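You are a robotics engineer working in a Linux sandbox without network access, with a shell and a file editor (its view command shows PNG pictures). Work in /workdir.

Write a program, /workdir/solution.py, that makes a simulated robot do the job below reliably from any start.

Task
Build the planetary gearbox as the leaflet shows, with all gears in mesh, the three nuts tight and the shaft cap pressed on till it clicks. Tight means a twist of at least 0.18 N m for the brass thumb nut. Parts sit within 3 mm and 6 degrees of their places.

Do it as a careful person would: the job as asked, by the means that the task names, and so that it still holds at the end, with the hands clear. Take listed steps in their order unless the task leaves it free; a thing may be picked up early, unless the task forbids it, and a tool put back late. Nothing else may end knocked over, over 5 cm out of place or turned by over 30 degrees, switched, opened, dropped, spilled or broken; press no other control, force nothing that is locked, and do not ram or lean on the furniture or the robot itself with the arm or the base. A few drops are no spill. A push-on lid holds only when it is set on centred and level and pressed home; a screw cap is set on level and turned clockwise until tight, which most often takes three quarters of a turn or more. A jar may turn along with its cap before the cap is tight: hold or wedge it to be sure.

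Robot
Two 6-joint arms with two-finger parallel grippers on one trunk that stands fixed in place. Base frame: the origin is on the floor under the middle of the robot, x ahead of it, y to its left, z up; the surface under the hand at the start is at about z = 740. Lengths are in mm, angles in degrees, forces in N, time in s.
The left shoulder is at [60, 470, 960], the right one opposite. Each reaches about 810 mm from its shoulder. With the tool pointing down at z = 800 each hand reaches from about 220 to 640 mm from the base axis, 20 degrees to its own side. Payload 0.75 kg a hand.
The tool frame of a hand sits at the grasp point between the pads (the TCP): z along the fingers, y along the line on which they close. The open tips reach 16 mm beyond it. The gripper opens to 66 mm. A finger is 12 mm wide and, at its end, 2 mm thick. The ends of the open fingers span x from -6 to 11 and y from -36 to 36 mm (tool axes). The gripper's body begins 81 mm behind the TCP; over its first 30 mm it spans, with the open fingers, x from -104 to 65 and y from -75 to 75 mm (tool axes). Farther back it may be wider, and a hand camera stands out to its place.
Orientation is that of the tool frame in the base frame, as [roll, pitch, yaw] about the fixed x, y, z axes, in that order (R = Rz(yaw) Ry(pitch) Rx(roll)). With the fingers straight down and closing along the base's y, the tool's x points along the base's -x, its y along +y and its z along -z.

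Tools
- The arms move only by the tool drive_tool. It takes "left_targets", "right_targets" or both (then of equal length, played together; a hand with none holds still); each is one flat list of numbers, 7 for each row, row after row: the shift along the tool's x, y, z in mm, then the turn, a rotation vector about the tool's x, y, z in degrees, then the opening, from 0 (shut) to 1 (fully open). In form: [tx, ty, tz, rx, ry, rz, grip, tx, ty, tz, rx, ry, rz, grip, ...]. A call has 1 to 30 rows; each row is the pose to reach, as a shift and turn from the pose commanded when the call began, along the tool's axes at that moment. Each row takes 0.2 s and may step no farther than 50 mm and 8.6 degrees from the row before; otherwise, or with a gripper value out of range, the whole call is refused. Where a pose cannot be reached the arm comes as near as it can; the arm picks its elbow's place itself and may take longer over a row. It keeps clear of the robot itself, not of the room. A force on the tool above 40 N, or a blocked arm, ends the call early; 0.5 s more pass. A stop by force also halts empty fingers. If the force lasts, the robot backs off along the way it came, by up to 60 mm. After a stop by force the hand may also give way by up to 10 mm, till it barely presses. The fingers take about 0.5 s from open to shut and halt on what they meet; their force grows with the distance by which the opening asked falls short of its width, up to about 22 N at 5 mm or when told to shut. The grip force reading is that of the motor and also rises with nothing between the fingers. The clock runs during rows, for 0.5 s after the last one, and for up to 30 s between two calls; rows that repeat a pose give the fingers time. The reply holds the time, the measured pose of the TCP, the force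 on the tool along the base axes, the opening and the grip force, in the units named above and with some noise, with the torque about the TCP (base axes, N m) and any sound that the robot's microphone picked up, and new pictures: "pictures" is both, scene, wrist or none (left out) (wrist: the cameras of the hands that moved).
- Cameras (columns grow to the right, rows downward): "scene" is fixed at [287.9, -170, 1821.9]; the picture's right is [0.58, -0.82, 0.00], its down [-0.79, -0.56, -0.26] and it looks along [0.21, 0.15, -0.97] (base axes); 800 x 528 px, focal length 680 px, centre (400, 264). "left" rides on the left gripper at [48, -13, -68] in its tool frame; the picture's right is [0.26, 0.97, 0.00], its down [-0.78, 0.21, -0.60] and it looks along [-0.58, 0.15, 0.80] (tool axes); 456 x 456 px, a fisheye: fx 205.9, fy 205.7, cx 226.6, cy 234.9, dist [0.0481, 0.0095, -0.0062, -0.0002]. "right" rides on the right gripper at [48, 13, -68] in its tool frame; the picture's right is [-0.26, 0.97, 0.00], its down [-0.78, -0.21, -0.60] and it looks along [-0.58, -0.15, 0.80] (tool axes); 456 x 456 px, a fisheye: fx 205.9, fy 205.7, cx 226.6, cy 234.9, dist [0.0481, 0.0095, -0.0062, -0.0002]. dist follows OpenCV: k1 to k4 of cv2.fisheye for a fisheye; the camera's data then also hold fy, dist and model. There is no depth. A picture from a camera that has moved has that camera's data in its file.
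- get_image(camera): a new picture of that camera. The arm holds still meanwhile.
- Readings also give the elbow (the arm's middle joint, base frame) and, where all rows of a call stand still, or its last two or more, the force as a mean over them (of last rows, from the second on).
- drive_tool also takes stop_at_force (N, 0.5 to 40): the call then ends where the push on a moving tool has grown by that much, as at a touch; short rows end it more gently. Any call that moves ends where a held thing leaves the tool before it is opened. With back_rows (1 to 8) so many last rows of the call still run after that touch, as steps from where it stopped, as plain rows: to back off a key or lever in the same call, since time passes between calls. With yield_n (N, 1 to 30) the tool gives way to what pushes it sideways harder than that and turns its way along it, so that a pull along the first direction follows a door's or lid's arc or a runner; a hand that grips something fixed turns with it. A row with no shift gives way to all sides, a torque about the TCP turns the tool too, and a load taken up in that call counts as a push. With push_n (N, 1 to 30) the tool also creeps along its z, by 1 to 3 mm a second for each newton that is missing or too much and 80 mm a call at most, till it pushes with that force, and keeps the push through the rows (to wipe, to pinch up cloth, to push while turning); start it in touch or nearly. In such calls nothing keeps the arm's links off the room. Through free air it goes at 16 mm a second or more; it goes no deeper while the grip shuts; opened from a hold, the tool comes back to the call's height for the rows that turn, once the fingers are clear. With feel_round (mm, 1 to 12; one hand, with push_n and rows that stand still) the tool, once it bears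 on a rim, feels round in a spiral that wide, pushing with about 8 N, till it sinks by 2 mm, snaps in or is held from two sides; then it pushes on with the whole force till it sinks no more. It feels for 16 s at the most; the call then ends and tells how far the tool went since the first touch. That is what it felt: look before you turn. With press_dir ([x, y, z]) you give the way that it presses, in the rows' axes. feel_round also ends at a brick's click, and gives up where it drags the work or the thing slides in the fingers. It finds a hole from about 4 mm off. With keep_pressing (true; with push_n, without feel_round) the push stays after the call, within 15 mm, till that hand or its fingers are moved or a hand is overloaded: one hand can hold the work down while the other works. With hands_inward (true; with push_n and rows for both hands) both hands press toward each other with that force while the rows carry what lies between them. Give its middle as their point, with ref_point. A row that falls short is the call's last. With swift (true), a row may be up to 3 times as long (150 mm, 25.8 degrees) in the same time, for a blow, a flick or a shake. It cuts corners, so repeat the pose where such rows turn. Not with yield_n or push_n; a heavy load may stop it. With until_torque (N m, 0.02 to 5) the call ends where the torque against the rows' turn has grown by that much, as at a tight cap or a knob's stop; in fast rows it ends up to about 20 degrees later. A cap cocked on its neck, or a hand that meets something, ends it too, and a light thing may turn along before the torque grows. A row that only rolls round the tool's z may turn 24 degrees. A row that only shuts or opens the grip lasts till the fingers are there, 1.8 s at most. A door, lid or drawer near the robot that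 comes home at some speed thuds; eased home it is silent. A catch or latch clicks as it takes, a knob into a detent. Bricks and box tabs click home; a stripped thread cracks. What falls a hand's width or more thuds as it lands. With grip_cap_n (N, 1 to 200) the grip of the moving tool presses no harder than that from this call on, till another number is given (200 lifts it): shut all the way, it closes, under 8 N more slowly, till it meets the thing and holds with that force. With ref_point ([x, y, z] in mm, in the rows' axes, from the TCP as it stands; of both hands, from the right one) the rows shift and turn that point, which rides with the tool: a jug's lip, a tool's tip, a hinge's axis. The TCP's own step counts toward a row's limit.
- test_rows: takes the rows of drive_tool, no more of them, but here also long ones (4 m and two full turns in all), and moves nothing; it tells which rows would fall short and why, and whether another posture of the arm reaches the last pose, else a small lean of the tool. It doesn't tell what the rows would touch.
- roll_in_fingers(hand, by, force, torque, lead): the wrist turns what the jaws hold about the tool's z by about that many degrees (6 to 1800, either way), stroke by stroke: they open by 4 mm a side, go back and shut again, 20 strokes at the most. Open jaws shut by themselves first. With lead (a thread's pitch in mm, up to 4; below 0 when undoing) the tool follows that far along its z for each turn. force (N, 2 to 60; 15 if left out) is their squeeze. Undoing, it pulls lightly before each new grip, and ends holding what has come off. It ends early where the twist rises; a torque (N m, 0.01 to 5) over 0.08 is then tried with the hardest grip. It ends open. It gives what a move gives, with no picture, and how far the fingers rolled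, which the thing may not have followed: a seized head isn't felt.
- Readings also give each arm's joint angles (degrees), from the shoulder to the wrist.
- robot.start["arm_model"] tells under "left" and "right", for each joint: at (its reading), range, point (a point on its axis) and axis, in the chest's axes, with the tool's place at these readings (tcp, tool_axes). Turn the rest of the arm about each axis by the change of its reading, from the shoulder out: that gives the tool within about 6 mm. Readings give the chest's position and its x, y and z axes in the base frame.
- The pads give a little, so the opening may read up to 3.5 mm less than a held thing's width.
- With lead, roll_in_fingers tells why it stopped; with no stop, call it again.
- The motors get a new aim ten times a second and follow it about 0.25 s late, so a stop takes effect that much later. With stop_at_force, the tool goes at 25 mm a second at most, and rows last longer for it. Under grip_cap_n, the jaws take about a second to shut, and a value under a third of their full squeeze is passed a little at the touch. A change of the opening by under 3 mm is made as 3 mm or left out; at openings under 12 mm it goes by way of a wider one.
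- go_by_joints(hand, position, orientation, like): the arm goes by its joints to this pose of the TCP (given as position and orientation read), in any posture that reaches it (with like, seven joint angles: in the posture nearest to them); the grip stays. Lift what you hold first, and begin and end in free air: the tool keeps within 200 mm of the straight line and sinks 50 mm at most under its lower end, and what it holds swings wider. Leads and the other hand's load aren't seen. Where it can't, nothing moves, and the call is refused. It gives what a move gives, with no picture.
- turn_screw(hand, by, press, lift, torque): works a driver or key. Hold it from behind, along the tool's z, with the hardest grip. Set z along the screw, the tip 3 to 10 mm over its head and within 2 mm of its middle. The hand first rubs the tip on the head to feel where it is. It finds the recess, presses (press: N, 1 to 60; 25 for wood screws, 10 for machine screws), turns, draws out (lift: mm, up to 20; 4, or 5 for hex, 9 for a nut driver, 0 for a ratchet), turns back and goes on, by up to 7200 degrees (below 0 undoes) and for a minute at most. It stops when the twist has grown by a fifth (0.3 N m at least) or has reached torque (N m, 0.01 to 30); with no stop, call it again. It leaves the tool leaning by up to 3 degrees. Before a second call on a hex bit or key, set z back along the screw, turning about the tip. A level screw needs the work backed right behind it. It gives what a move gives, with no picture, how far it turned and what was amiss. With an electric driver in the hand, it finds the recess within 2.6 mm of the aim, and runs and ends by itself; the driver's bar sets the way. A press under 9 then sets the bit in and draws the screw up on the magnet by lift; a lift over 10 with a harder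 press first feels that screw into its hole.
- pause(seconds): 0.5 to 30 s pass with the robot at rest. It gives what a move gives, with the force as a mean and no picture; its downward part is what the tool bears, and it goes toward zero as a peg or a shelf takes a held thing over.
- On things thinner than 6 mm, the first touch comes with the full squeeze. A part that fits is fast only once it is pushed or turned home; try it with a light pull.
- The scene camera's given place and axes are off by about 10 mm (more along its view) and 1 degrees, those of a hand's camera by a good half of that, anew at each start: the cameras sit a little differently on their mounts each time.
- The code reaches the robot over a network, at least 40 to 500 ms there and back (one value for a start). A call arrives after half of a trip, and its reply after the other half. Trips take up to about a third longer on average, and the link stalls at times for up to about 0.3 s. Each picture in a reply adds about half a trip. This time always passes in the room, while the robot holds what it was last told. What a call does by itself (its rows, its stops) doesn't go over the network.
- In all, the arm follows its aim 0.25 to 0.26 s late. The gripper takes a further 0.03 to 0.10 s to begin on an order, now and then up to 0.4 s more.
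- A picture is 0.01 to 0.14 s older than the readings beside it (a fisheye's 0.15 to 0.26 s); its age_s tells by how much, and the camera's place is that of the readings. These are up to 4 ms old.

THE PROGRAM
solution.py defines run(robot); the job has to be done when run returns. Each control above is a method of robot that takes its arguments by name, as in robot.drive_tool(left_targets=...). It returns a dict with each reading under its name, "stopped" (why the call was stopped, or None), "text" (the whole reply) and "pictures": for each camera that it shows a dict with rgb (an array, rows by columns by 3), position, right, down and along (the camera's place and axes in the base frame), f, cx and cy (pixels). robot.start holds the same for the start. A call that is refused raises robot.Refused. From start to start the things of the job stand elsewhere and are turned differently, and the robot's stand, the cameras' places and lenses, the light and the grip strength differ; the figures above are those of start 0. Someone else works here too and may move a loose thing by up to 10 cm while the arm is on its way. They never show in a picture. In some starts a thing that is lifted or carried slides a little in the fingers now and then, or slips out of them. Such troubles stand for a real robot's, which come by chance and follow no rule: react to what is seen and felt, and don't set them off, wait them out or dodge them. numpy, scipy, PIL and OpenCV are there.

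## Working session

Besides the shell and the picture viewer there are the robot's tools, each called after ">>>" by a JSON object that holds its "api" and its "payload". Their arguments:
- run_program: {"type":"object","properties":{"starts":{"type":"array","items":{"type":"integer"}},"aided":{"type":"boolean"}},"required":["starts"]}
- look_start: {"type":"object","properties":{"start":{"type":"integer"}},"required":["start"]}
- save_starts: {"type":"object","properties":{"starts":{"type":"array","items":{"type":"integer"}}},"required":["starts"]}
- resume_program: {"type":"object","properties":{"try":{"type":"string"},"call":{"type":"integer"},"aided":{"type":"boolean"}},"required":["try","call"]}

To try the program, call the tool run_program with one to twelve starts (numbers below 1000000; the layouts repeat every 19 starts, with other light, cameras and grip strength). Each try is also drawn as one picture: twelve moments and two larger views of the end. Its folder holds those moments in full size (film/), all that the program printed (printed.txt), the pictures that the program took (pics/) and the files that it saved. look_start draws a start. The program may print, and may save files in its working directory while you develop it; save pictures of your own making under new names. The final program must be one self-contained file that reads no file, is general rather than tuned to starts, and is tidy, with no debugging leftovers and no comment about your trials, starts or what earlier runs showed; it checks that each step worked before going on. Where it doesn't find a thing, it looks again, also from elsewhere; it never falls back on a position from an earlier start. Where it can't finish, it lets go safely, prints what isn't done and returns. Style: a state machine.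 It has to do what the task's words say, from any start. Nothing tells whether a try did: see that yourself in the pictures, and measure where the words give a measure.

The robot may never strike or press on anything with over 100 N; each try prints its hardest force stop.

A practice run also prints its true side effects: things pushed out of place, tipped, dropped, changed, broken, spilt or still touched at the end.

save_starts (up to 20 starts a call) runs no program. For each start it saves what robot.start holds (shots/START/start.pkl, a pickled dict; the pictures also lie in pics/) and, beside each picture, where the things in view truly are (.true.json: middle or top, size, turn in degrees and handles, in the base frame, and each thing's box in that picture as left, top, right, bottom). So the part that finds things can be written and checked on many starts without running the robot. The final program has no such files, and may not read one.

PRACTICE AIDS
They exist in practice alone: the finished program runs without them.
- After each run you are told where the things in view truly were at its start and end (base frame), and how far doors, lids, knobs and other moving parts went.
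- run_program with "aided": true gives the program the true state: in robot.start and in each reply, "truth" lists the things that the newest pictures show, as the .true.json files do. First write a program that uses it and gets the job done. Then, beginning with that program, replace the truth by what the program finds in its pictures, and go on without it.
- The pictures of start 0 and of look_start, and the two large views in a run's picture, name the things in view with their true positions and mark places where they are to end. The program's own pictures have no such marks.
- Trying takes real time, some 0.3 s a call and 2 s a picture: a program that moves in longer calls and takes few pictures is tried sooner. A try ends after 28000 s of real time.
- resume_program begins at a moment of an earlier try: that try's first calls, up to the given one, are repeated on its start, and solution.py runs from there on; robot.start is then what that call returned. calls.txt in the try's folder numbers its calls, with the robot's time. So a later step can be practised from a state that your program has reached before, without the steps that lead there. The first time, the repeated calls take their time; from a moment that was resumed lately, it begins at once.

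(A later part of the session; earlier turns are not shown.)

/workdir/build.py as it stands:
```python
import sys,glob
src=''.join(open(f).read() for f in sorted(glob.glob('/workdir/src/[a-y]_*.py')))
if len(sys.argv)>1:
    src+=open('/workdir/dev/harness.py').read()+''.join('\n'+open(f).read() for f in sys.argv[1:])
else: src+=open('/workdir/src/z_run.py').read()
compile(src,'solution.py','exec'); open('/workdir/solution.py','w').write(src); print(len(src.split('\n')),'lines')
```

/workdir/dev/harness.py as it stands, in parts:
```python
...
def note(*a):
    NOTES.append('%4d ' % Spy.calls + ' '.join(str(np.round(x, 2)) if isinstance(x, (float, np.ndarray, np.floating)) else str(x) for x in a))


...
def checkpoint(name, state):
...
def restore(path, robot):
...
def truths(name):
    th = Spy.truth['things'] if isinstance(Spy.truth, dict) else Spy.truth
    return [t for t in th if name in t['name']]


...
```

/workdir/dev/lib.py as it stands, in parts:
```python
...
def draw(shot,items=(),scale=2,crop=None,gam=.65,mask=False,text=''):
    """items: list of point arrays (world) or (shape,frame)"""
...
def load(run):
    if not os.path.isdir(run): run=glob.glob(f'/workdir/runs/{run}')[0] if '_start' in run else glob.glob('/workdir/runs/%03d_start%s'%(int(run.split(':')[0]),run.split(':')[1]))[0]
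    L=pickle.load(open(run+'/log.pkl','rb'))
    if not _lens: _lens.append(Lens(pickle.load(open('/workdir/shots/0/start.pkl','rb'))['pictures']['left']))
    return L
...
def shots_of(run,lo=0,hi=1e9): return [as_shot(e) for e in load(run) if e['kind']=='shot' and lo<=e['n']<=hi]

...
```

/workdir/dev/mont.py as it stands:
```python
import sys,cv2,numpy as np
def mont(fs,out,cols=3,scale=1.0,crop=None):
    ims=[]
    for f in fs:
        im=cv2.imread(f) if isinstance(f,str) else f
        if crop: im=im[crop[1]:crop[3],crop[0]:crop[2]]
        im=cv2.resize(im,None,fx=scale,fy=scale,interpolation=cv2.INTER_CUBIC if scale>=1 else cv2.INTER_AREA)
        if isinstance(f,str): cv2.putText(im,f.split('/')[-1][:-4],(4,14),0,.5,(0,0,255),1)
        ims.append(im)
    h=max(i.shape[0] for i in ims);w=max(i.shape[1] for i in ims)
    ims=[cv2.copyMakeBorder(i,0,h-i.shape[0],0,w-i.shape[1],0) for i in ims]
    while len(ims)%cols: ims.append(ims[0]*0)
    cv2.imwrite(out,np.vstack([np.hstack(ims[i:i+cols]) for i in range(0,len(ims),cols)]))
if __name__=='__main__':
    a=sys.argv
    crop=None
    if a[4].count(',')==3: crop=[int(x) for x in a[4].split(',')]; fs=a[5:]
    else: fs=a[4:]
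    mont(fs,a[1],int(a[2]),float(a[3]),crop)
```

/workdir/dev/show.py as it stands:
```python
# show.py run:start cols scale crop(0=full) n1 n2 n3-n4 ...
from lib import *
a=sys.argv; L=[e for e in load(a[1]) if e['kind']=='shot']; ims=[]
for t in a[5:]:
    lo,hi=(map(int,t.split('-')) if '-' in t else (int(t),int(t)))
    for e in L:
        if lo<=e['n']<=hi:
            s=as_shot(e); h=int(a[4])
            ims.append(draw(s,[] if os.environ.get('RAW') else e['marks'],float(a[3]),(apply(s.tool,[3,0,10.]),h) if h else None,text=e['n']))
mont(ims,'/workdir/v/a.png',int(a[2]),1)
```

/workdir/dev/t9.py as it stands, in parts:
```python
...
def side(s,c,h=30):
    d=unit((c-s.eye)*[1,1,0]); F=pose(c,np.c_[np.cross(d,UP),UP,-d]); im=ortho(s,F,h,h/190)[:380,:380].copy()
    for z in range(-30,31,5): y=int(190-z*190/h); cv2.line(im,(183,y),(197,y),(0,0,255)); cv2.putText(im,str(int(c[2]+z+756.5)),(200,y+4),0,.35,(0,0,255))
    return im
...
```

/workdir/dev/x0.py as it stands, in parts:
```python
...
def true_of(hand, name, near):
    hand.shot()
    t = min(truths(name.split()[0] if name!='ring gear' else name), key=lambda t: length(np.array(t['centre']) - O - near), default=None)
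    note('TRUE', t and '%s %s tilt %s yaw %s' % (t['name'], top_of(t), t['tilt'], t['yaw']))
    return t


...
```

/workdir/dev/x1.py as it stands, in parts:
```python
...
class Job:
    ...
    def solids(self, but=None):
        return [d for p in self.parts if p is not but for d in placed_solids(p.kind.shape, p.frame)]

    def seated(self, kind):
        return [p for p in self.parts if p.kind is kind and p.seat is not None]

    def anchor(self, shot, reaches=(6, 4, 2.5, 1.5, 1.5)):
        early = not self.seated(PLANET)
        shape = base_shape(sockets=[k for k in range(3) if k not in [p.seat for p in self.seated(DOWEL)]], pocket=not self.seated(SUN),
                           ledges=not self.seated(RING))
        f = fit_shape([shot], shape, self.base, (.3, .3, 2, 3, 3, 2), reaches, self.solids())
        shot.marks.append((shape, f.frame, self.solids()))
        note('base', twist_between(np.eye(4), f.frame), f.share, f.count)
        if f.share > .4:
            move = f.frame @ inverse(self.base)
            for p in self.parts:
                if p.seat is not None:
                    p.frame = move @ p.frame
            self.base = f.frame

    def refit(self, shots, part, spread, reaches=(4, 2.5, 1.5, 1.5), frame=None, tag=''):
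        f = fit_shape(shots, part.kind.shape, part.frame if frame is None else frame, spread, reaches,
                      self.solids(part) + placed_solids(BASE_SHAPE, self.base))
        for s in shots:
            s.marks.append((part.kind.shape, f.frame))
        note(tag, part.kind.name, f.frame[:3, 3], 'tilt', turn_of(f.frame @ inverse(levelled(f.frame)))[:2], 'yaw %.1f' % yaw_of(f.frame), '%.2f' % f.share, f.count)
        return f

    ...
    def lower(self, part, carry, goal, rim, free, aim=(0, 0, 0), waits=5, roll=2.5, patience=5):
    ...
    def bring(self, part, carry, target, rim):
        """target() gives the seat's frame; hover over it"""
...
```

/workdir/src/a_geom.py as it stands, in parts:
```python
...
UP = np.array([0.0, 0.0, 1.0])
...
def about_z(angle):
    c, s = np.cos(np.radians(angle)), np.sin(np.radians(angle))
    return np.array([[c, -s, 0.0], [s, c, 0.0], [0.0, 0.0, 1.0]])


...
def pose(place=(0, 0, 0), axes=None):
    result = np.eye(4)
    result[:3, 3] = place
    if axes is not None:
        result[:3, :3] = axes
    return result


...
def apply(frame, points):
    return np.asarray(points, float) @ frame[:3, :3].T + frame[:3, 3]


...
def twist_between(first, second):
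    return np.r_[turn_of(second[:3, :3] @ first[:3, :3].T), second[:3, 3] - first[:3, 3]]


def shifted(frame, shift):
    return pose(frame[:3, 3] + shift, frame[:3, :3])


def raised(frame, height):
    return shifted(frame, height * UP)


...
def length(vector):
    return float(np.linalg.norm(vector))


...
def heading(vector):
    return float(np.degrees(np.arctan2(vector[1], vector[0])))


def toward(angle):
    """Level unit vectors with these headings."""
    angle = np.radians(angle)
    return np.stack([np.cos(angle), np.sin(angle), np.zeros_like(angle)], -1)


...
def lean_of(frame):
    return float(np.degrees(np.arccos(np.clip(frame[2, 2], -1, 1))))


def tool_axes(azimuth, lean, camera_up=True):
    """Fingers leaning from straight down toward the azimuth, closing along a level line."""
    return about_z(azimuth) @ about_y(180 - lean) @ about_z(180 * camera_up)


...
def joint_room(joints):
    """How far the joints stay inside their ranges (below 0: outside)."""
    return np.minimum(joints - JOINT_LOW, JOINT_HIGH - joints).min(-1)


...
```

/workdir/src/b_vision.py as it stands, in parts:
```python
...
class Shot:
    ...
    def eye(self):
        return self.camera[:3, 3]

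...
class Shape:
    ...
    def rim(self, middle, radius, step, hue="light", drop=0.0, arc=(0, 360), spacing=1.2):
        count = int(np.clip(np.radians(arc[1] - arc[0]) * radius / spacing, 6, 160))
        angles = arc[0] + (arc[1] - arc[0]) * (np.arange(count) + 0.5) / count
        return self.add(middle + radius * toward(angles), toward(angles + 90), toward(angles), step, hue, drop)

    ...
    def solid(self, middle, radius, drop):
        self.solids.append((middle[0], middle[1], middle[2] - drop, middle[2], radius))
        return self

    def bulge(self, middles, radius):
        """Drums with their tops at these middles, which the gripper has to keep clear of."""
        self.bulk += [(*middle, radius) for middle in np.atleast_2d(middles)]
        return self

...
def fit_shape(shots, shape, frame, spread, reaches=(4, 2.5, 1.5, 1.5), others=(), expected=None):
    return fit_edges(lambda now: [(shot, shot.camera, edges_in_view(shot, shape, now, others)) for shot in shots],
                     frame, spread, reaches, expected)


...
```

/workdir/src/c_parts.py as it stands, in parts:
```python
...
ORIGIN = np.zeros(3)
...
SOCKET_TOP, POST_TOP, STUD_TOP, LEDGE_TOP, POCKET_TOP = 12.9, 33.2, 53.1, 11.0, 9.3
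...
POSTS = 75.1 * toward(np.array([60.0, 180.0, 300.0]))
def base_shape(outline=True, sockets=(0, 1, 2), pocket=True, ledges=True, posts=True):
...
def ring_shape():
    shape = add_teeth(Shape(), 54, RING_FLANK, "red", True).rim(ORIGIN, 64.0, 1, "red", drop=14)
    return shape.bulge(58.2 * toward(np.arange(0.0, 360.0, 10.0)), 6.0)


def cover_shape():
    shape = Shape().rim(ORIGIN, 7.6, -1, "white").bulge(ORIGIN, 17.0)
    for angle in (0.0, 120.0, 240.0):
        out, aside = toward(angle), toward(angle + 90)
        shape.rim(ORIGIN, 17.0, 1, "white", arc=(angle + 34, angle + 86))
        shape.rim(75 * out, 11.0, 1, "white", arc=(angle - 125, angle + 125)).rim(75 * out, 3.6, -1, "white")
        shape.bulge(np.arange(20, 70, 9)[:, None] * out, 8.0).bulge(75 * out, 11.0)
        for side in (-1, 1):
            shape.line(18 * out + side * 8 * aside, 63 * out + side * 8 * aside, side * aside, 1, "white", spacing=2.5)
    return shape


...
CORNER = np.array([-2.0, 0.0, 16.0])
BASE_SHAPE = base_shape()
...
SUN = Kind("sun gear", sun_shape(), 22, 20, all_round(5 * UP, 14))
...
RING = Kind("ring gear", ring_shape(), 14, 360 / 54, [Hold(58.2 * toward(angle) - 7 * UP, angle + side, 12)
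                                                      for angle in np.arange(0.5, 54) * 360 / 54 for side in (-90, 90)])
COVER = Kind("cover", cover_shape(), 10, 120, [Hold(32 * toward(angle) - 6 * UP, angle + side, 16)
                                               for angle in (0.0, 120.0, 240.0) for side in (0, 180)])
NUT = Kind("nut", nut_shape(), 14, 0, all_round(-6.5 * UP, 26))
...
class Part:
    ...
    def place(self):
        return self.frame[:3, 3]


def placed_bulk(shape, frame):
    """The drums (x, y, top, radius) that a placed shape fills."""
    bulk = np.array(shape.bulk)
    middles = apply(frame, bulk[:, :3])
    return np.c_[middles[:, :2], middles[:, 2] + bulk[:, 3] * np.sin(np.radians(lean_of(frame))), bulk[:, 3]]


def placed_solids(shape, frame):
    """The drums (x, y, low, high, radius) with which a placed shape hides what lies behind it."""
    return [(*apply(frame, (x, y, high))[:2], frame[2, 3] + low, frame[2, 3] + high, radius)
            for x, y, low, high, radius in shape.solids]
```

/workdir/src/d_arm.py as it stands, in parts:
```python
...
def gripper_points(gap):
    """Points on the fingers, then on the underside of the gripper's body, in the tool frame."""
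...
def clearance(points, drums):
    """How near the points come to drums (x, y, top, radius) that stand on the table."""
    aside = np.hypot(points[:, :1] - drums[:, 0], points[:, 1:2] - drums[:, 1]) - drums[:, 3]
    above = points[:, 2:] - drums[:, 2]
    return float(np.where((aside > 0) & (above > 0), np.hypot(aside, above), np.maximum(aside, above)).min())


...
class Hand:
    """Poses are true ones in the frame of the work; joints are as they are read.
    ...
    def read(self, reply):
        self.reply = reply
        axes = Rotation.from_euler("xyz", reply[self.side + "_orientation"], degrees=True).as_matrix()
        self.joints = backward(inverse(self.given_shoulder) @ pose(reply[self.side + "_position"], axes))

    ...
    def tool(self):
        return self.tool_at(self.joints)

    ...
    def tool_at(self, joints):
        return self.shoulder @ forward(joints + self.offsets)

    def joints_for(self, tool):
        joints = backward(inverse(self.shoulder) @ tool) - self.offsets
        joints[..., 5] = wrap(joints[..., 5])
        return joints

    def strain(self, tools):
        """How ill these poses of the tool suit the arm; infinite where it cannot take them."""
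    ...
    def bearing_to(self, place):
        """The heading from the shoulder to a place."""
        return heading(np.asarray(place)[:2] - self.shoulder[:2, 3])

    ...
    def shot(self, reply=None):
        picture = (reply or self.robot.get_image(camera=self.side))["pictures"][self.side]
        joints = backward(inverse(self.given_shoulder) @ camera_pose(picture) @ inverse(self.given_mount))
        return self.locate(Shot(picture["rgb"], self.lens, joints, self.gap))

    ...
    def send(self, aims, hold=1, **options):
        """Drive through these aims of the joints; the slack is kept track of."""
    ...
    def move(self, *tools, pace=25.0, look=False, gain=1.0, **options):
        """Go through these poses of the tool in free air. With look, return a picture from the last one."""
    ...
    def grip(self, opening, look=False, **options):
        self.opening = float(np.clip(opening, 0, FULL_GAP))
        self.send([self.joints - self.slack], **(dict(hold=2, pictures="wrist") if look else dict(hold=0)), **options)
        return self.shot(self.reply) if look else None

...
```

View /workdir/v/a.png

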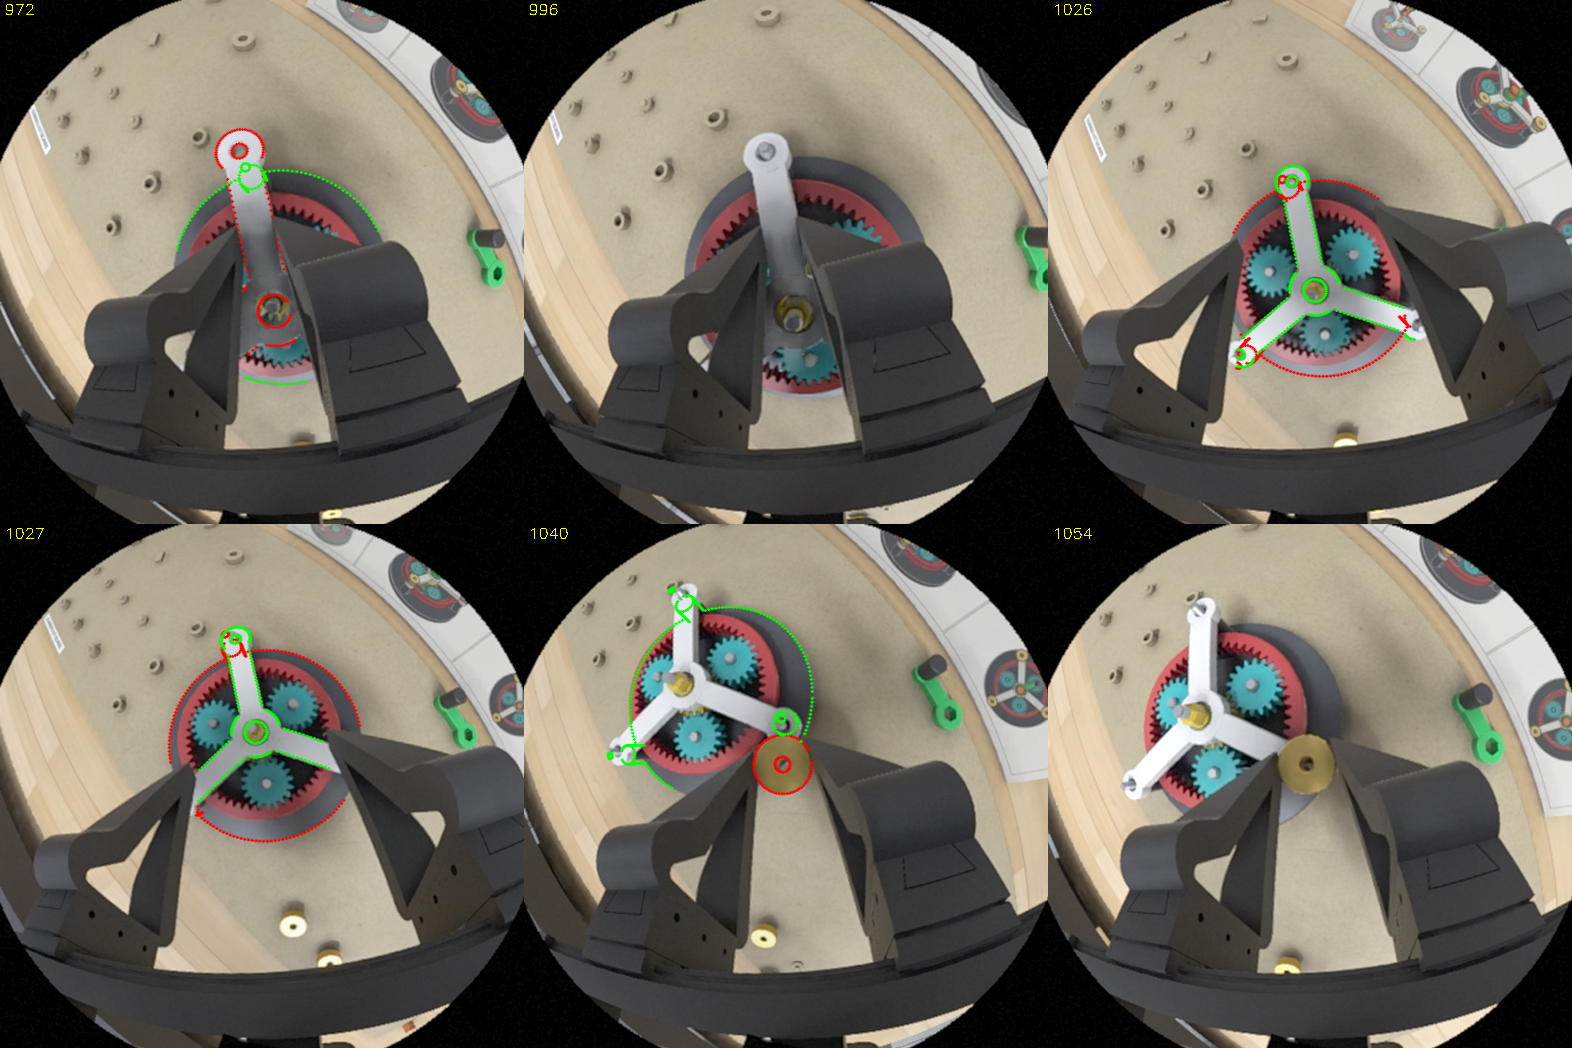

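```bash
cd /workdir/dev; RAW=1 python3 show.py 27:0 3 5 50 1040 1042 1054; grep base ../runs/027_start0/notes.txt; python3 - <<'E'
from lib import *
L=load('27:0')
for e in L:
    if e['kind']=='call' and e['n']>1040:
        print(e['n'],[l for l in e['r']['text'].split('\n') if not l.startswith(('left', 'right', 'chest', 't:'))], e['r'].get('right_force'))
print([t for t in L[-1]['truth'] if 'nut' in t['name'] or 'base' in t['name'] or 'cover' in t['name']])
E
```

```text
 970 base [ 0.24 -0.05  4.05 -3.98  2.4  -0.07] 0.61 88
 972 base [ 0.25 -0.03  3.07 -3.68  2.73 -0.34] 0.46 60
 998 base [ 0.28 -0.04  2.82 -5.7   1.91 -0.15] 0.66 96
1000 base [ 0.25 -0.06  4.1  -5.42  1.63 -0.17] 0.51 65
1026 base [ 0.21 -0.04  5.8  -5.19  1.64  0.52] 0.43 95
1027 base [ 0.17 -0.08  5.93 -5.67  1.97 -0.19] 0.68 129
1040 base [ 0.12  0.03  5.46 -6.33  2.17 -0.29] 0.35 102
1042 base [ 0.16 -0.01  5.37 -6.37  1.72  0.36] 0.37 82
1041 [] [-7.0, -4.7, 0.9]
1042 [] [0.8, 0.6, 1.1]
1043 [] [1.3, 1.8, 0.9]
1044 [] [-2.0, -1.7, 1.3]
1045 [] [3.7, 1.6, 0.7]
1046 [] [-6.3, -4.8, 0.9]
1047 [] [-8.2, -5.3, 1.8]
1048 [] [-4.8, -3.7, 2.1]
1049 [] [8.1, 4.9, 3.4]
1050 [] [-0.7, -0.5, 2.7]
1051 [] [-3.3, -2.4, 2.9]
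1052 [] [-1.5, 0.4, 3.1]
1053 [] [-6.3, -3.8, 2.7]
1054 ['taken'] None
[{'name': 'three-armed cover', 'centre': [502.0, 11.0, 797.0], 'size': [152.0, 134.0, 10.0], 'yaw': -87.0, 'tilt': 0, 'foot_top_z': [792.0, 802.0]}, {'name': 'brass thumb nut', 'centre': [563.0, -49.0, 818.0], 'size': [26.0, 26.0, 14.0], 'yaw': -99.0, 'tilt': 3, 'foot_top_z': [810.0, 826.0]}, {'name': 'brass thumb nut', 'centre': [435.0, -205.0, 758.0], 'size': [26.0, 26.0, 14.0], 'yaw': -90.0, 'tilt': 0, 'foot_top_z': [751.0, 765.0]}, {'name': 'brass thumb nut', 'centre': [393.0, -274.0, 755.0], 'size': [26.0, 26.0, 14.0], 'yaw': 119.0, 'tilt': 0, 'foot_top_z': [748.0, 762.0]}, {'name': 'gearbox base', 'centre': [519.0, 13.0, 779.0], 'size': [174.0, 174.0, 63.0], 'yaw': -87.0, 'tilt': 0, 'foot_top_z': [748.0, 811.0]}]
```

View /workdir/v/a.png

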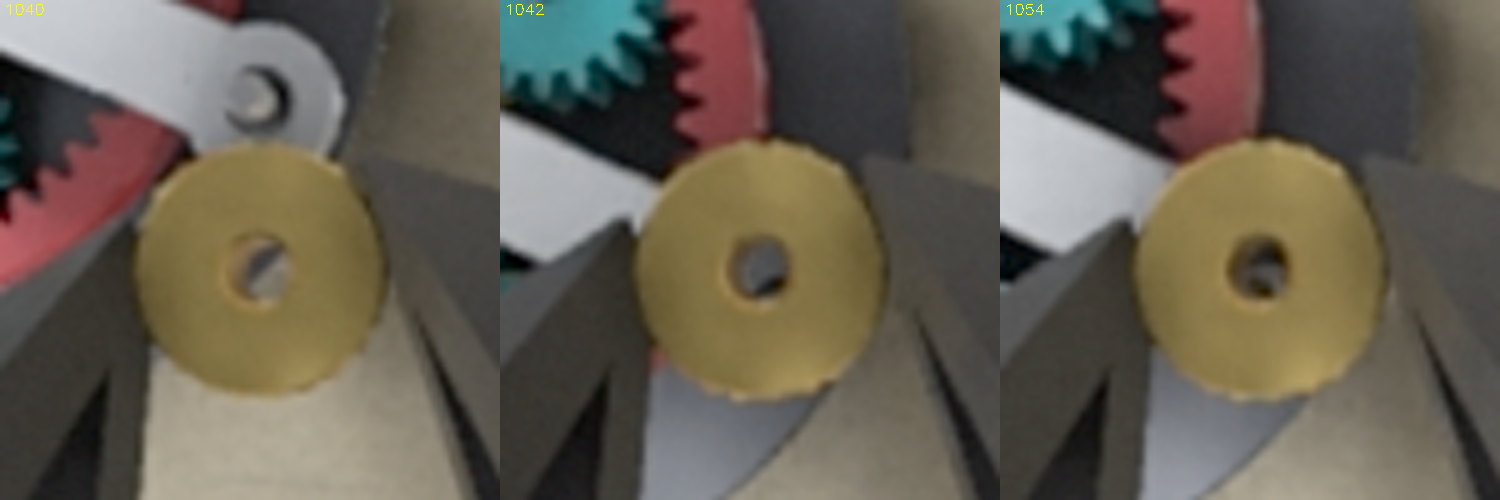

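```bash
cd /workdir; python3 - <<'E'
s=open('src/c_parts.py').read()
s=s.replace('''    return shape.bulge(58.2 * toward(np.arange(0.0, 360.0, 10.0)), 6.0)''','''    for middle in 58.2 * toward(np.arange(0.0, 360.0, 7.5)):
        shape.solid(middle, 5.6, 14).bulge(middle, 6.0)
    return shape''')
s=s.replace('''        shape.bulge(np.arange(20, 70, 9)[:, None] * out, 8.0).bulge(75 * out, 11.0)
''','''        for along, radius in ((0, 17.0), (22, 8.0), (31, 8.0), (40, 8.0), (49, 8.0), (58, 8.0), (75, 11.0)):
            shape.solid(along * out, radius, 10).bulge(along * out, radius)
''').replace('''.rim(ORIGIN, 7.6, -1, "white").bulge(ORIGIN, 17.0)''','''.rim(ORIGIN, 7.6, -1, "white")''')
open('src/c_parts.py','w').write(s)
E
cat > dev/t.py <<'E'
from lib import *
S=shots_of('27:0',1026,1054)
base=pose((-6,2,0),about_z(5.4)); cover=base@pose(43*UP,about_z(60)); ring=base@pose(25*UP)
oth=placed_solids(RING.shape,ring)+placed_solids(COVER.shape,cover)
ims=[]
for s in S:
    if s.n not in (1026,1027,1040,1042): continue
    sh=base_shape(True,(),False,False)
    f=fit_shape([s],sh,base,(.3,.3,2,3,3,2),(6,4,2.5,1.5,1.5),oth)
    c=fit_shape([s],COVER.shape,cover,(.3,.3,2,3,3,2),(6,4,2.5,1.5,1.5))
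    print(s.n,twist_between(np.eye(4),f.frame),f.share,f.count,twist_between(pose(43*UP,about_z(60)),c.frame),c.share,c.count)
    if s.n!=1042:
      for p in POSTS:
        ims.append(draw(s,[],7,(apply(base,p+48*UP),18)));ims.append(draw(s,[(sh,f.frame,oth),(COVER.shape,c.frame)],7,(apply(base,p+48*UP),18)))
mont(ims,'/workdir/v/a.png',6,1)
E
cd dev; python3 t.py
```

```text
1026 [-0.01  0.01  5.96 -5.23  1.78  0.53] 0.7378640776699029 76 [-0.06  0.04  2.61 -4.02  1.83 -0.06] 0.706959706959707 193
1027 [-0.   -0.04  5.92 -5.66  2.07 -0.16] 0.8661971830985915 123 [-0.04  0.02  2.9  -4.52  1.18  0.99] 0.6576576576576577 146
1040 [ 0.01  0.07  2.93 -6.34  2.78 -0.14] 0.5028248587570622 89 [-0.07  0.03  2.75 -5.18  1.49  0.16] 0.6960227272727273 245
1042 [-0.06  0.11  2.84 -6.12  1.97 -0.16] 0.5741935483870968 89 [-0.08  0.09  2.83 -5.02  1.62 -0.51] 0.6326530612244898 217
```

View /workdir/v/a.png

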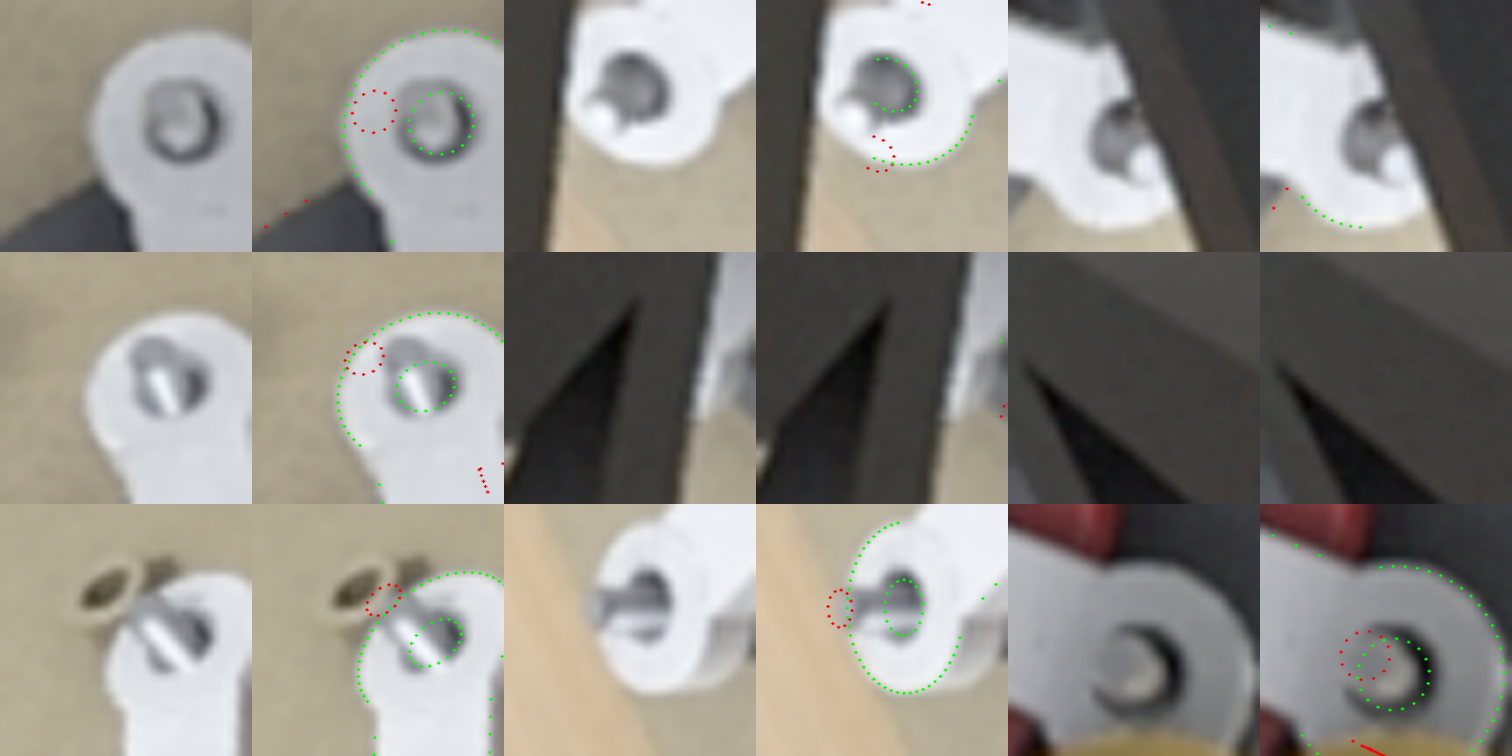

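```bash
cd /workdir; python3 - <<'E'
s=open('src/c_parts.py').read()
s=s.replace('.rim(75 * out, 3.6, -1, "white")','.rim(75 * out, 4.3, -1, "white")')
open('src/c_parts.py','w').write(s)
s=open('dev/x1.py').read()
s=s.replace('''        f = fit_shape([shot], shape, self.base, (.3, .3, 2, 3, 3, 2), reaches, self.solids())
        shot.marks.append((shape, f.frame, self.solids()))
''','''        others = self.solids()
        if self.seated(COVER):
            shape = base_shape(True, (), False, False, False)
            cover = COVER.shape.points.copy()
            for k in (0, 3, 6):
                cover[:, k:k + 3] = cover[:, k:k + 3] @ about_z(60).T
            cover[:, 2] += 43.3
            shape.points = np.vstack([shape.points, cover])
            self.seated(COVER)[0].frame = self.base @ pose(43 * UP, about_z(60))
            others = self.solids()
        f = fit_shape([shot], shape, self.base, (.3, .3, 2, 3, 3, 2), reaches, others)
        shot.marks.append((shape, f.frame, others))
''')
open('dev/x1.py','w').write(s)
E
cat > dev/x2.py <<'E'
def spin_about(hand, middle, angle, down=0.0, **k):
    start = hand.tool_at(hand.joints - hand.slack)
    n = int(abs(angle) / 5) + 1
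    aims = [hand.joints_for(pose(middle - down * a * UP, about_z(angle * a)) @ pose(-middle) @ start) for a in np.arange(1, n + 1) / n]
    hand.send(aims, **k)


def main(robot):
    job = restore('/workdir/runs/027_start0/cp_nut_on.pkl', robot)
    carry = job.carry; hand = carry.hand
    part = min((p for p in job.parts if p.kind is NUT), key=lambda p: -p.place[2])
    job.base = pose((-6, 2, 0), about_z(3))
    hand.move(raised(hand.tool, 8), pace=8)
    target = lambda: job.base @ pose(POSTS[2] + (STUD_TOP + 12) * UP)
    for k in range(3):
        goal = job.bring(part, carry, target, 2)
        rise = job.lower(part, carry, goal, 2, -8, roll=1)
        true_of(carry.hand, 'nut', goal[:3, 3])
        if rise < .5: break
        hand.move(raised(hand.tool, 8), pace=8)
    job.goal = goal
    checkpoint('nut_on', job)
    for a in np.arange(-60, 100, 10):
        t = pose(goal[:3, 3], about_z(a)) @ pose(-goal[:3, 3]) @ hand.tool
        note(a, hand.joints_for(t).round(), hand.strain(t))
E
python3 build.py dev/x0.py dev/x1.py dev/x3.py dev/x2.py
```

```text
1569 lines
```

>>> {"api": "resume_program", "payload": {"try": "027_start0", "call": 1054, "aided": true}}

```text
start 0: the program ran to its end; ended at 1318 s after 24 calls; force stops 0; side effects: gearbox nut1 is still touched; picture: runs/028_start0/film.png
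truly, at the start (base frame, mm): steel dowel middle [430.0, 150.0, 763.0], turned -90.0 degrees; planet gear middle [440.0, 395.0, 759.0], turned -90.0 degrees; steel dowel middle [488.0, 150.0, 763.0], turned -90.0 degrees; planet gear middle [445.0, 207.0, 755.0], turned -16.0 degrees; steel dowel middle [546.0, 150.0, 763.0], turned -90.0 degrees; planet gear middle [376.0, 145.0, 753.0], turned 53.0 degrees; blue bearing middle [510.0, 400.0, 757.0], turned -90.0 degrees; blue bearing middle [510.0, 340.0, 757.0], turned -90.0 degrees; blue bearing middle [510.0, 280.0, 757.0], turned -90.0 degrees; blue bearing middle [510.0, 220.0, 757.0], turned -90.0 degrees; sun gear middle [640.0, 210.0, 780.0], turned -90.0 degrees; ring gear middle [645.0, 360.0, 760.0], turned 148.0 degrees; three-armed cover middle [601.0, -320.0, 761.0], turned -90.0 degrees; hand crank middle [686.0, -87.0, 765.0], turned 92.0 degrees; brass thumb nut middle [435.0, -140.0, 758.0], turned -90.0 degrees; brass thumb nut middle [435.0, -205.0, 758.0], turned -90.0 degrees
truly, at the end (base frame, mm): steel dowel middle [504.0, -19.0, 775.0], turned -118.0 degrees; planet gear middle [504.0, -19.0, 778.0], turned -108.0 degrees; steel dowel middle [500.0, 43.0, 775.0], turned -79.0 degrees; planet gear middle [501.0, 43.0, 778.0], turned 15.0 degrees; steel dowel middle [556.0, 15.0, 775.0], turned -85.0 degrees; planet gear middle [556.0, 15.0, 778.0], turned 177.0 degrees; sun gear middle [520.0, 13.0, 792.0], turned -59.0 degrees; ring gear middle [519.0, 14.0, 778.0], turned 110.0 degrees; three-armed cover middle [502.0, 11.0, 797.0], turned -87.0 degrees; hand crank middle [686.0, -87.0, 765.0], turned 92.0 degrees; brass thumb nut middle [561.0, -50.0, 815.0], turned -98.0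 degrees; brass thumb nut middle [435.0, -205.0, 758.0], turned -90.0 degrees; brass thumb nut middle [393.0, -274.0, 755.0], turned 119.0 degrees; shaft cap middle [441.0, -441.0, 751.0], turned 38.0 degrees; gearbox base middle [520.0, 13.0, 779.0], turned -87.0 degrees; gearbox kit board middle [545.0, 10.0, 752.0], turned -90.0 degrees
calls 1078 real 41 cpu 1
```

```bash
cd /workdir; cut -c1-400 runs/028_start0/notes.txt
```

```text
1056 held nut [ 26.7  -88.1   89.74] tilt [0.41 0.63] yaw -9.5 0.83 78
1056    in hand [-1.84  1.45 -0.73  0.2   0.89  0.47]
1056 base [-0.06  0.35  2.83 -5.58  1.8  -0.63] 0.87 261
1058 held nut [ 34.96 -61.78  72.12] tilt [-1.06  1.84] yaw -9.0 0.92 86
1058    in hand [-3.02  2.39 -0.75  0.32  0.85  0.55]
1058 base [ 0.02  0.41  2.81 -5.59  1.87 -1.03] 0.83 261
1077 lowered to -0.9 steps 19 owed 7.3 8.5(1.0 0.1) 8.2(-1.3 -0.4) 5.4(-0.5 -0.1) 3.0(1.0 0.8) 3.2(0.9 -0.2) 3.0(1.0 -0.0) 2.8(0.8 0.3) 2.8(0.7 0.3) 2.4(0.5 0.9) 3.0(-1.7 -0.2) 2.8(-2.6 -0.5) J 1.0(0.9 -0.2) 1.0(0.8 -0.4) J -0.1(1.0 -0.4) -0.1(1.0 -0.5) J -0.1(1.0 -0.4) J -0.4(0.4 -0.7) J -0.6(0.2 -0.9) J -0.7(0.1 -0.9) J -0.9(-0.1 -1.1) [ 1.38 -1.02  0.6 ]
1078 TRUE brass thumb nut [ 36.  -60.   65.5] tilt 0 yaw -98.0
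1078 checkpoint nut_on
1078 -60 [  46.   53.   55.  -23.   48. -133.] 0.0
1078 -50 [  44.   51.   59.  -18.   42. -146.] 0.0
1078 -40 [  42.   49.   62.  -10.   38. -162.] 0.0
1078 -30 [  40.   49.   63.   -1.   37. -179.] inf
1078 -20 [ 39.  49.  62.   8.  38. 163.] 0.0
1078 -10 [ 37.  50.  60.  16.  41. 147.] 0.0
1078 0 [ 35.  52.  56.  22.  47. 133.] 0.0
1078 10 [ 34.  56.  50.  25.  54. 122.] 0.0
1078 20 [ 33.  60.  41.  27.  63. 113.] 0.15
1078 30 [ 32.  68.  25.  28.  75. 107.] inf
1078 40 [ 31.  75.  11.  29.  86. 101.] inf
1078 50 [31. 75. 11. 29. 91. 92.] inf
1078 60 [31. 75. 11. 29. 96. 84.] inf
1078 70 [ 32.  75.  11.  28. 100.  75.] inf
1078 80 [ 32.  75.  11.  27. 105.  67.] inf
1078 90 [ 33.  75.  11.  25. 109.  58.] inf
```

```bash
cd /workdir; cat > dev/x4.py <<'E'
def nut_tool(middle, azimuth, lean, up=True):
    axes = tool_axes(azimuth, lean, up)
    corner = CORNER if up else np.array([8.0, 0, 16])
    return pose(middle - 6.5 * UP + toward(azimuth) - axes @ corner, axes)


def extra(hand):
    return [l for l in hand.reply['text'].split('\n') if not l.startswith(('left', 'right', 'chest', 't:'))]


def tell(hand, name, near):
    t = min(truths(name), key=lambda t: length(np.array(t['centre']) - O - near), default=None)
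    return t and '%s z%s tilt %s yaw %s' % (t['centre'][:2], t['foot_top_z'], t['tilt'], t['yaw'])
E
cat > dev/x2.py <<'E'
def main(robot):
    job = restore('/workdir/runs/028_start0/cp_nut_on.pkl', robot)
    carry = job.carry; hand = carry.hand
    part = min((p for p in job.parts if p.kind is NUT), key=lambda p: -p.place[2])
    middle = part.place.copy()
    az = heading(hand.tool[:, 2]); lean = 180 - lean_of(hand.tool)
    radial = hand.bearing_to(middle)
    note(az, lean, radial, middle)
    hand.move(*(nut_tool(middle, a, lean) for a in np.linspace(az, radial + 6, 4)[1:]))
    for k in range(18):
        hand.grip(36)
        shot = hand.move(*(nut_tool(middle, a, lean) for a in np.linspace(radial + 6, radial + 46, 6)[1:]), look=k % 2 == 0)
        if shot:
            part.frame = job.refit([shot], part, (.01, .01, .01, 2, 2, 2), frame=pose(middle)).frame
            middle = part.place.copy()
            note('   TRUE', tell(hand, 'nut', middle), '| base', tell(hand, 'base', middle))
        e1 = apply(hand.tool, CORNER) - apply(nut_tool(middle, radial + 46, lean), CORNER)
        hand.grip(0)
        g = hand.gap
        hand.move(*(nut_tool(middle, a, lean) for a in np.linspace(radial + 46, radial + 6, 6)[1:]))
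        note(k, e1, g, apply(hand.tool, CORNER) - apply(nut_tool(middle, radial + 6, lean), CORNER), heading(hand.tool[:, 2]) - radial, hand.reply['right_ft_torque'], extra(hand))
    job.middle = middle
    checkpoint('turned', job)
E
python3 build.py dev/x0.py dev/x1.py dev/x3.py dev/x4.py dev/x2.py
```

```text
1581 lines
```

>>> {"api": "resume_program", "payload": {"try": "028_start0", "call": 1078, "aided": true}}

```text
start 0: the program ran to its end; ended at 1425 s after 73 calls; force stops 0; side effects: gearbox nut1 is still touched; picture: runs/029_start0/film.png
truly, at the start (base frame, mm): steel dowel middle [430.0, 150.0, 763.0], turned -90.0 degrees; planet gear middle [440.0, 395.0, 759.0], turned -90.0 degrees; steel dowel middle [488.0, 150.0, 763.0], turned -90.0 degrees; planet gear middle [445.0, 207.0, 755.0], turned -16.0 degrees; steel dowel middle [546.0, 150.0, 763.0], turned -90.0 degrees; planet gear middle [376.0, 145.0, 753.0], turned 53.0 degrees; blue bearing middle [510.0, 400.0, 757.0], turned -90.0 degrees; blue bearing middle [510.0, 340.0, 757.0], turned -90.0 degrees; blue bearing middle [510.0, 280.0, 757.0], turned -90.0 degrees; blue bearing middle [510.0, 220.0, 757.0], turned -90.0 degrees; sun gear middle [640.0, 210.0, 780.0], turned -90.0 degrees; ring gear middle [645.0, 360.0, 760.0], turned 148.0 degrees; three-armed cover middle [601.0, -320.0, 761.0], turned -90.0 degrees; hand crank middle [686.0, -87.0, 765.0], turned 92.0 degrees; brass thumb nut middle [435.0, -140.0, 758.0], turned -90.0 degrees; brass thumb nut middle [435.0, -205.0, 758.0], turned -90.0 degrees
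truly, at the end (base frame, mm): planet gear middle [498.0, -41.0, 778.0], turned -116.0 degrees; steel dowel middle [501.0, 21.0, 775.0], turned -84.0 degrees; planet gear middle [501.0, 21.0, 778.0], turned 9.0 degrees; steel dowel middle [553.0, -12.0, 775.0], turned -91.0 degrees; planet gear middle [554.0, -12.0, 778.0], turned 171.0 degrees; sun gear middle [518.0, -11.0, 792.0], turned -63.0 degrees; ring gear middle [517.0, -9.0, 778.0], turned 104.0 degrees; three-armed cover middle [499.0, -10.0, 797.0], turned -92.0 degrees; hand crank middle [686.0, -87.0, 765.0], turned 92.0 degrees; brass thumb nut middle [552.0, -77.0, 813.0], turned -55.0 degrees; brass thumb nut middle [435.0, -205.0, 758.0], turned -90.0 degrees; brass thumb nut middle [393.0, -274.0, 755.0], turned 119.0 degrees; shaft cap middle [441.0, -441.0, 751.0], turned 39.0 degrees; gearbox base middle [518.0, -11.0, 779.0], turned -92.0 degrees; gearbox kit board middle [545.0, 10.0, 752.0], turned -90.0 degrees; gearbox leaflet middle [825.0, 10.0, 873.0], turned -90.0 degrees
calls 1151 real 121 cpu 1
```

```bash
cd /workdir; cut -c1-200 runs/029_start0/notes.txt
```

```text
1078 69.31 29.64 40.06 [ 35.89 -59.85  62.87]
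1081  nut [ 36.03 -60.95  62.66] tilt [-0.  0.] yaw -0.0 0.93 87
1081    TRUE [561.0, -50.0] z[808.0, 822.0] tilt 0 yaw -123.0 | base [520.0, 13.0] z[748.0, 811.0] tilt 0 yaw -87.0
1083 0 [3.84 3.54 7.26] 0.0 [ 1.71 -0.85  5.94] 5.52 [-0.04, 0.08, 0.04] []
1087 1 [-1.61  0.12 -5.47] 24.6 [ 0.08 -1.81 -4.85] 5.85 [0.04, 0.15, 0.11] []
1089  nut [ 36.   -64.09  63.13] tilt [-0. -0.] yaw -0.0 0.98 92
1089    TRUE [561.0, -54.0] z[808.0, 822.0] tilt 0 yaw -161.0 | base [520.0, 9.0] z[748.0, 811.0] tilt 0 yaw -87.0
1091 2 [-0.47  4.88  3.18] 23.7 [0.98 1.77 4.1 ] 5.5 [0.07, 0.09, 0.07] []
1095 3 [-0.58 -2.85 -3.43] 24.6 [-1.7  -1.76 -3.5 ] 6.53 [-0.01, 0.28, 0.07] []
1097  nut [ 35.15 -66.31  63.01] tilt [-0.  0.] yaw -0.0 1.00 94
1097    TRUE [560.0, -56.0] z[808.0, 822.0] tilt 0 yaw 121.0 | base [520.0, 8.0] z[748.0, 811.0] tilt 0 yaw -88.0
1099 4 [2.84 3.86 2.79] 24.4 [2.58 1.67 3.23] 5.44 [0.1, 0.01, 0.06] []
1103 5 [-3.75 -0.31 -2.32] 24.8 [-0.98 -1.47 -2.15] 6.31 [0.12, 0.2, 0.06] []
1105  nut [ 33.46 -69.53  62.94] tilt [-0.  0.] yaw -0.0 0.93 87
1105    TRUE [559.0, -59.0] z[807.0, 821.0] tilt 0 yaw 38.0 | base [519.0, 5.0] z[748.0, 811.0] tilt 0 yaw -88.0
1107 6 [2.9  3.56 1.82] 24.1 [2.29 1.59 2.15] 6.09 [0.08, 0.08, 0.07] []
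1111 7 [-2.3  -1.81 -2.02] 25.0 [-0.97 -1.87 -1.45] 6.22 [-0.07, 0.12, 0.07] []
1113  nut [ 33.04 -72.16  62.32] tilt [-0.  0.] yaw -0.0 1.00 94
1113    TRUE [558.0, -62.0] z[807.0, 821.0] tilt 0 yaw -41.0 | base [519.0, 3.0] z[748.0, 811.0] tilt 0 yaw -89.0
1115 8 [1.87 4.75 2.37] 23.9 [2.08 2.   2.67] 5.56 [0.11, 0.09, 0.07] []
1119 9 [-2.3  -1.75 -2.09] 24.8 [-1.52 -1.69 -2.1 ] 5.72 [0.06, 0.16, 0.06] []
1121  nut [ 31.74 -74.65  62.28] tilt [-0.  0.] yaw 0.0 0.94 88
1121    TRUE [557.0, -64.0] z[807.0, 821.0] tilt 0 yaw -124.0 | base [519.0, 1.0] z[748.0, 811.0] tilt 0 yaw -90.0
1123 10 [1.88 4.57 1.15] 24.6 [1.04 0.53 1.58] 5.71 [0.15, -0.12, 0.0] []
1127 11 [-0.61 -1.87 -0.45] 24.6 [ 0.1  -1.44 -0.26] 6.06 [-0.02, 0.19, 0.07] []
1129  nut [ 30.96 -75.43  62.41] tilt [-0.  0.] yaw -0.0 0.12 11
1129    TRUE [556.0, -68.0] z[807.0, 821.0] tilt 0 yaw 153.0 | base [519.0, -3.0] z[748.0, 811.0] tilt 0 yaw -90.0
1131 12 [ 1.56  3.24 -0.06] 23.9 [ 1.93 -0.66  0.86] 5.94 [0.01, 0.09, 0.06] []
1135 13 [-3.23  0.54 -0.94] 23.9 [ 1.76 -1.14 -0.08] 5.44 [0.01, 0.11, 0.09] []
1137  nut [ 30.98 -75.23  62.32] tilt [ 0. -0.] yaw -0.0 0.09 8
1137    TRUE [553.0, -72.0] z[806.0, 820.0] tilt 0 yaw 71.0 | base [518.0, -6.0] z[748.0, 811.0] tilt 0 yaw -92.0
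1139 14 [-1.26  0.9  -0.24] 22.9 [ 2.85 -0.79  1.02] 5.42 [0.02, 0.0, 0.06] []
1143 15 [-3.42  0.52 -1.49] 23.3 [ 2.38 -1.4  -0.68] 5.96 [0.07, 0.05, 0.09] []
1145  nut [ 29.32 -75.19  62.71] tilt [0. 0.] yaw 0.0 0.14 13
1145    TRUE [553.0, -73.0] z[806.0, 820.0] tilt 0 yaw -11.0 | base [518.0, -7.0] z[748.0, 811.0] tilt 0 yaw -92.0
1147 16 [0.62 1.31 0.11] 19.5 [-4.16  9.55  5.73] 42.45 [-0.06, 0.02, -0.03] ['stopped in row 2 (right hand): the held thing left the tool; the commanded pose is now the measured one']
1151 17 [ 2.82 -1.1  -3.85] 23.1 [ 3.96 -4.81 -3.45] 5.54 [0.09, 0.09, 0.06] []
1151 checkpoint turned
```

```bash
cd /workdir; cat > dev/t.py <<'E'
from lib import *
class R: start=pickle.load(open('/workdir/shots/0/start.pkl','rb'))
def nut_tool(middle, azimuth, lean, up=True):
    axes = tool_axes(azimuth, lean, up)
    corner = CORNER if up else np.array([8.0, 0, 16])
    return pose(middle - 6.5 * UP + toward(azimuth) - axes @ corner, axes)
F,B=gripper_points(36)
for off in ((0,0),(50,0),(0,100),(50,-50)):
    hands=[Hand(R,'left'),Hand(R,'right')]
    for h in hands: h.shoulder=shifted(h.shoulder,-np.array([525+off[0],10+off[1],758]))
    for k in range(3):
        drums=np.vstack([placed_bulk(BASE_SHAPE,np.eye(4)),placed_bulk(SUN.shape,pose(27*UP)),placed_bulk(COVER.shape,pose(43*UP,about_z(60)))]+[[(*POSTS[j,:2],63,13)] for j in range(3) if j!=k])
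        out=[]
        for h in hands:
            for up in (True,False):
                best=(0,)
                for lean in range(20,58,3):
                    m=POSTS[k]+57*UP; az=h.bearing_to(m)+np.arange(-90,90,2.)
                    T=np.array([nut_tool(m,a,lean,up) for a in az]); q=h.joints_for(T)
                    ok=(joint_room(q)>2)&(q[:,2]>34)&(q[:,4]>18)&(abs(q[:,3])<75)
                    for i in np.flatnonzero(ok): ok[i]=clearance(apply(T[i],F),drums)>2 and clearance(apply(T[i],B),drums)>6
                    lab,n=ndimage.label(ok)
                    for j in range(1,n+1):
                        s=(lab==j).sum()*2-2
                        if s>best[0]: best=(s,lean,int(az[lab==j][0]-az[45]))
                out.append('%s%s %s'%(h.side[0],'U' if up else 'D',best))
        print(off,k,' '.join('%-20s'%o for o in out))
E
cd dev; python3 t.py
```

```text
(0, 0) 0 lU (np.int64(58), 38, -62) lD (np.int64(124), 38, -62) rU (np.int64(14), 50, 4) rD (np.int64(32), 50, -16)
(0, 0) 1 lU (np.int64(74), 35, -78) lD (np.int64(156), 26, -78) rU (np.int64(68), 35, -72) rD (np.int64(144), 35, -72)
(0, 0) 2 lU (np.int64(20), 47, -24) lD (np.int64(52), 50, -26) rU (np.int64(54), 38, -58) rD (np.int64(116), 41, -58)
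(50, 0) 0 lU (np.int64(44), 44, -48) lD (np.int64(96), 44, -48) rU (0,)              rD (0,)             
(50, 0) 1 lU (np.int64(60), 38, -64) lD (np.int64(128), 38, -64) rU (np.int64(54), 38, -58) rD (np.int64(116), 41, -58)
(50, 0) 2 lU (0,)              lD (0,)              rU (np.int64(38), 44, -42) rD (np.int64(84), 44, -42)
(0, 100) 0 lU (np.int64(84), 26, -90) lD (np.int64(178), 20, -90) rU (0,)              rD (0,)             
(0, 100) 1 lU (np.int64(86), 29, -90) lD (np.int64(178), 20, -90) rU (np.int64(34), 44, -38) rD (np.int64(76), 44, -38)
(0, 100) 2 lU (np.int64(52), 41, -55) lD (np.int64(112), 41, -55) rU (np.int64(26), 47, -30) rD (np.int64(56), 47, -28)
(50, -50) 0 lU (np.int64(32), 47, -36) lD (np.int64(68), 47, -34) rU (np.int64(12), 53, 8) rD (np.int64(28), 50, -14)
(50, -50) 1 lU (np.int64(46), 41, -49) lD (np.int64(96), 41, -47) rU (np.int64(70), 35, -74) rD (np.int64(148), 38, -74)
(50, -50) 2 lU (0,)              lD (0,)              rU (np.int64(50), 41, -54) rD (np.int64(108), 41, -54)
```

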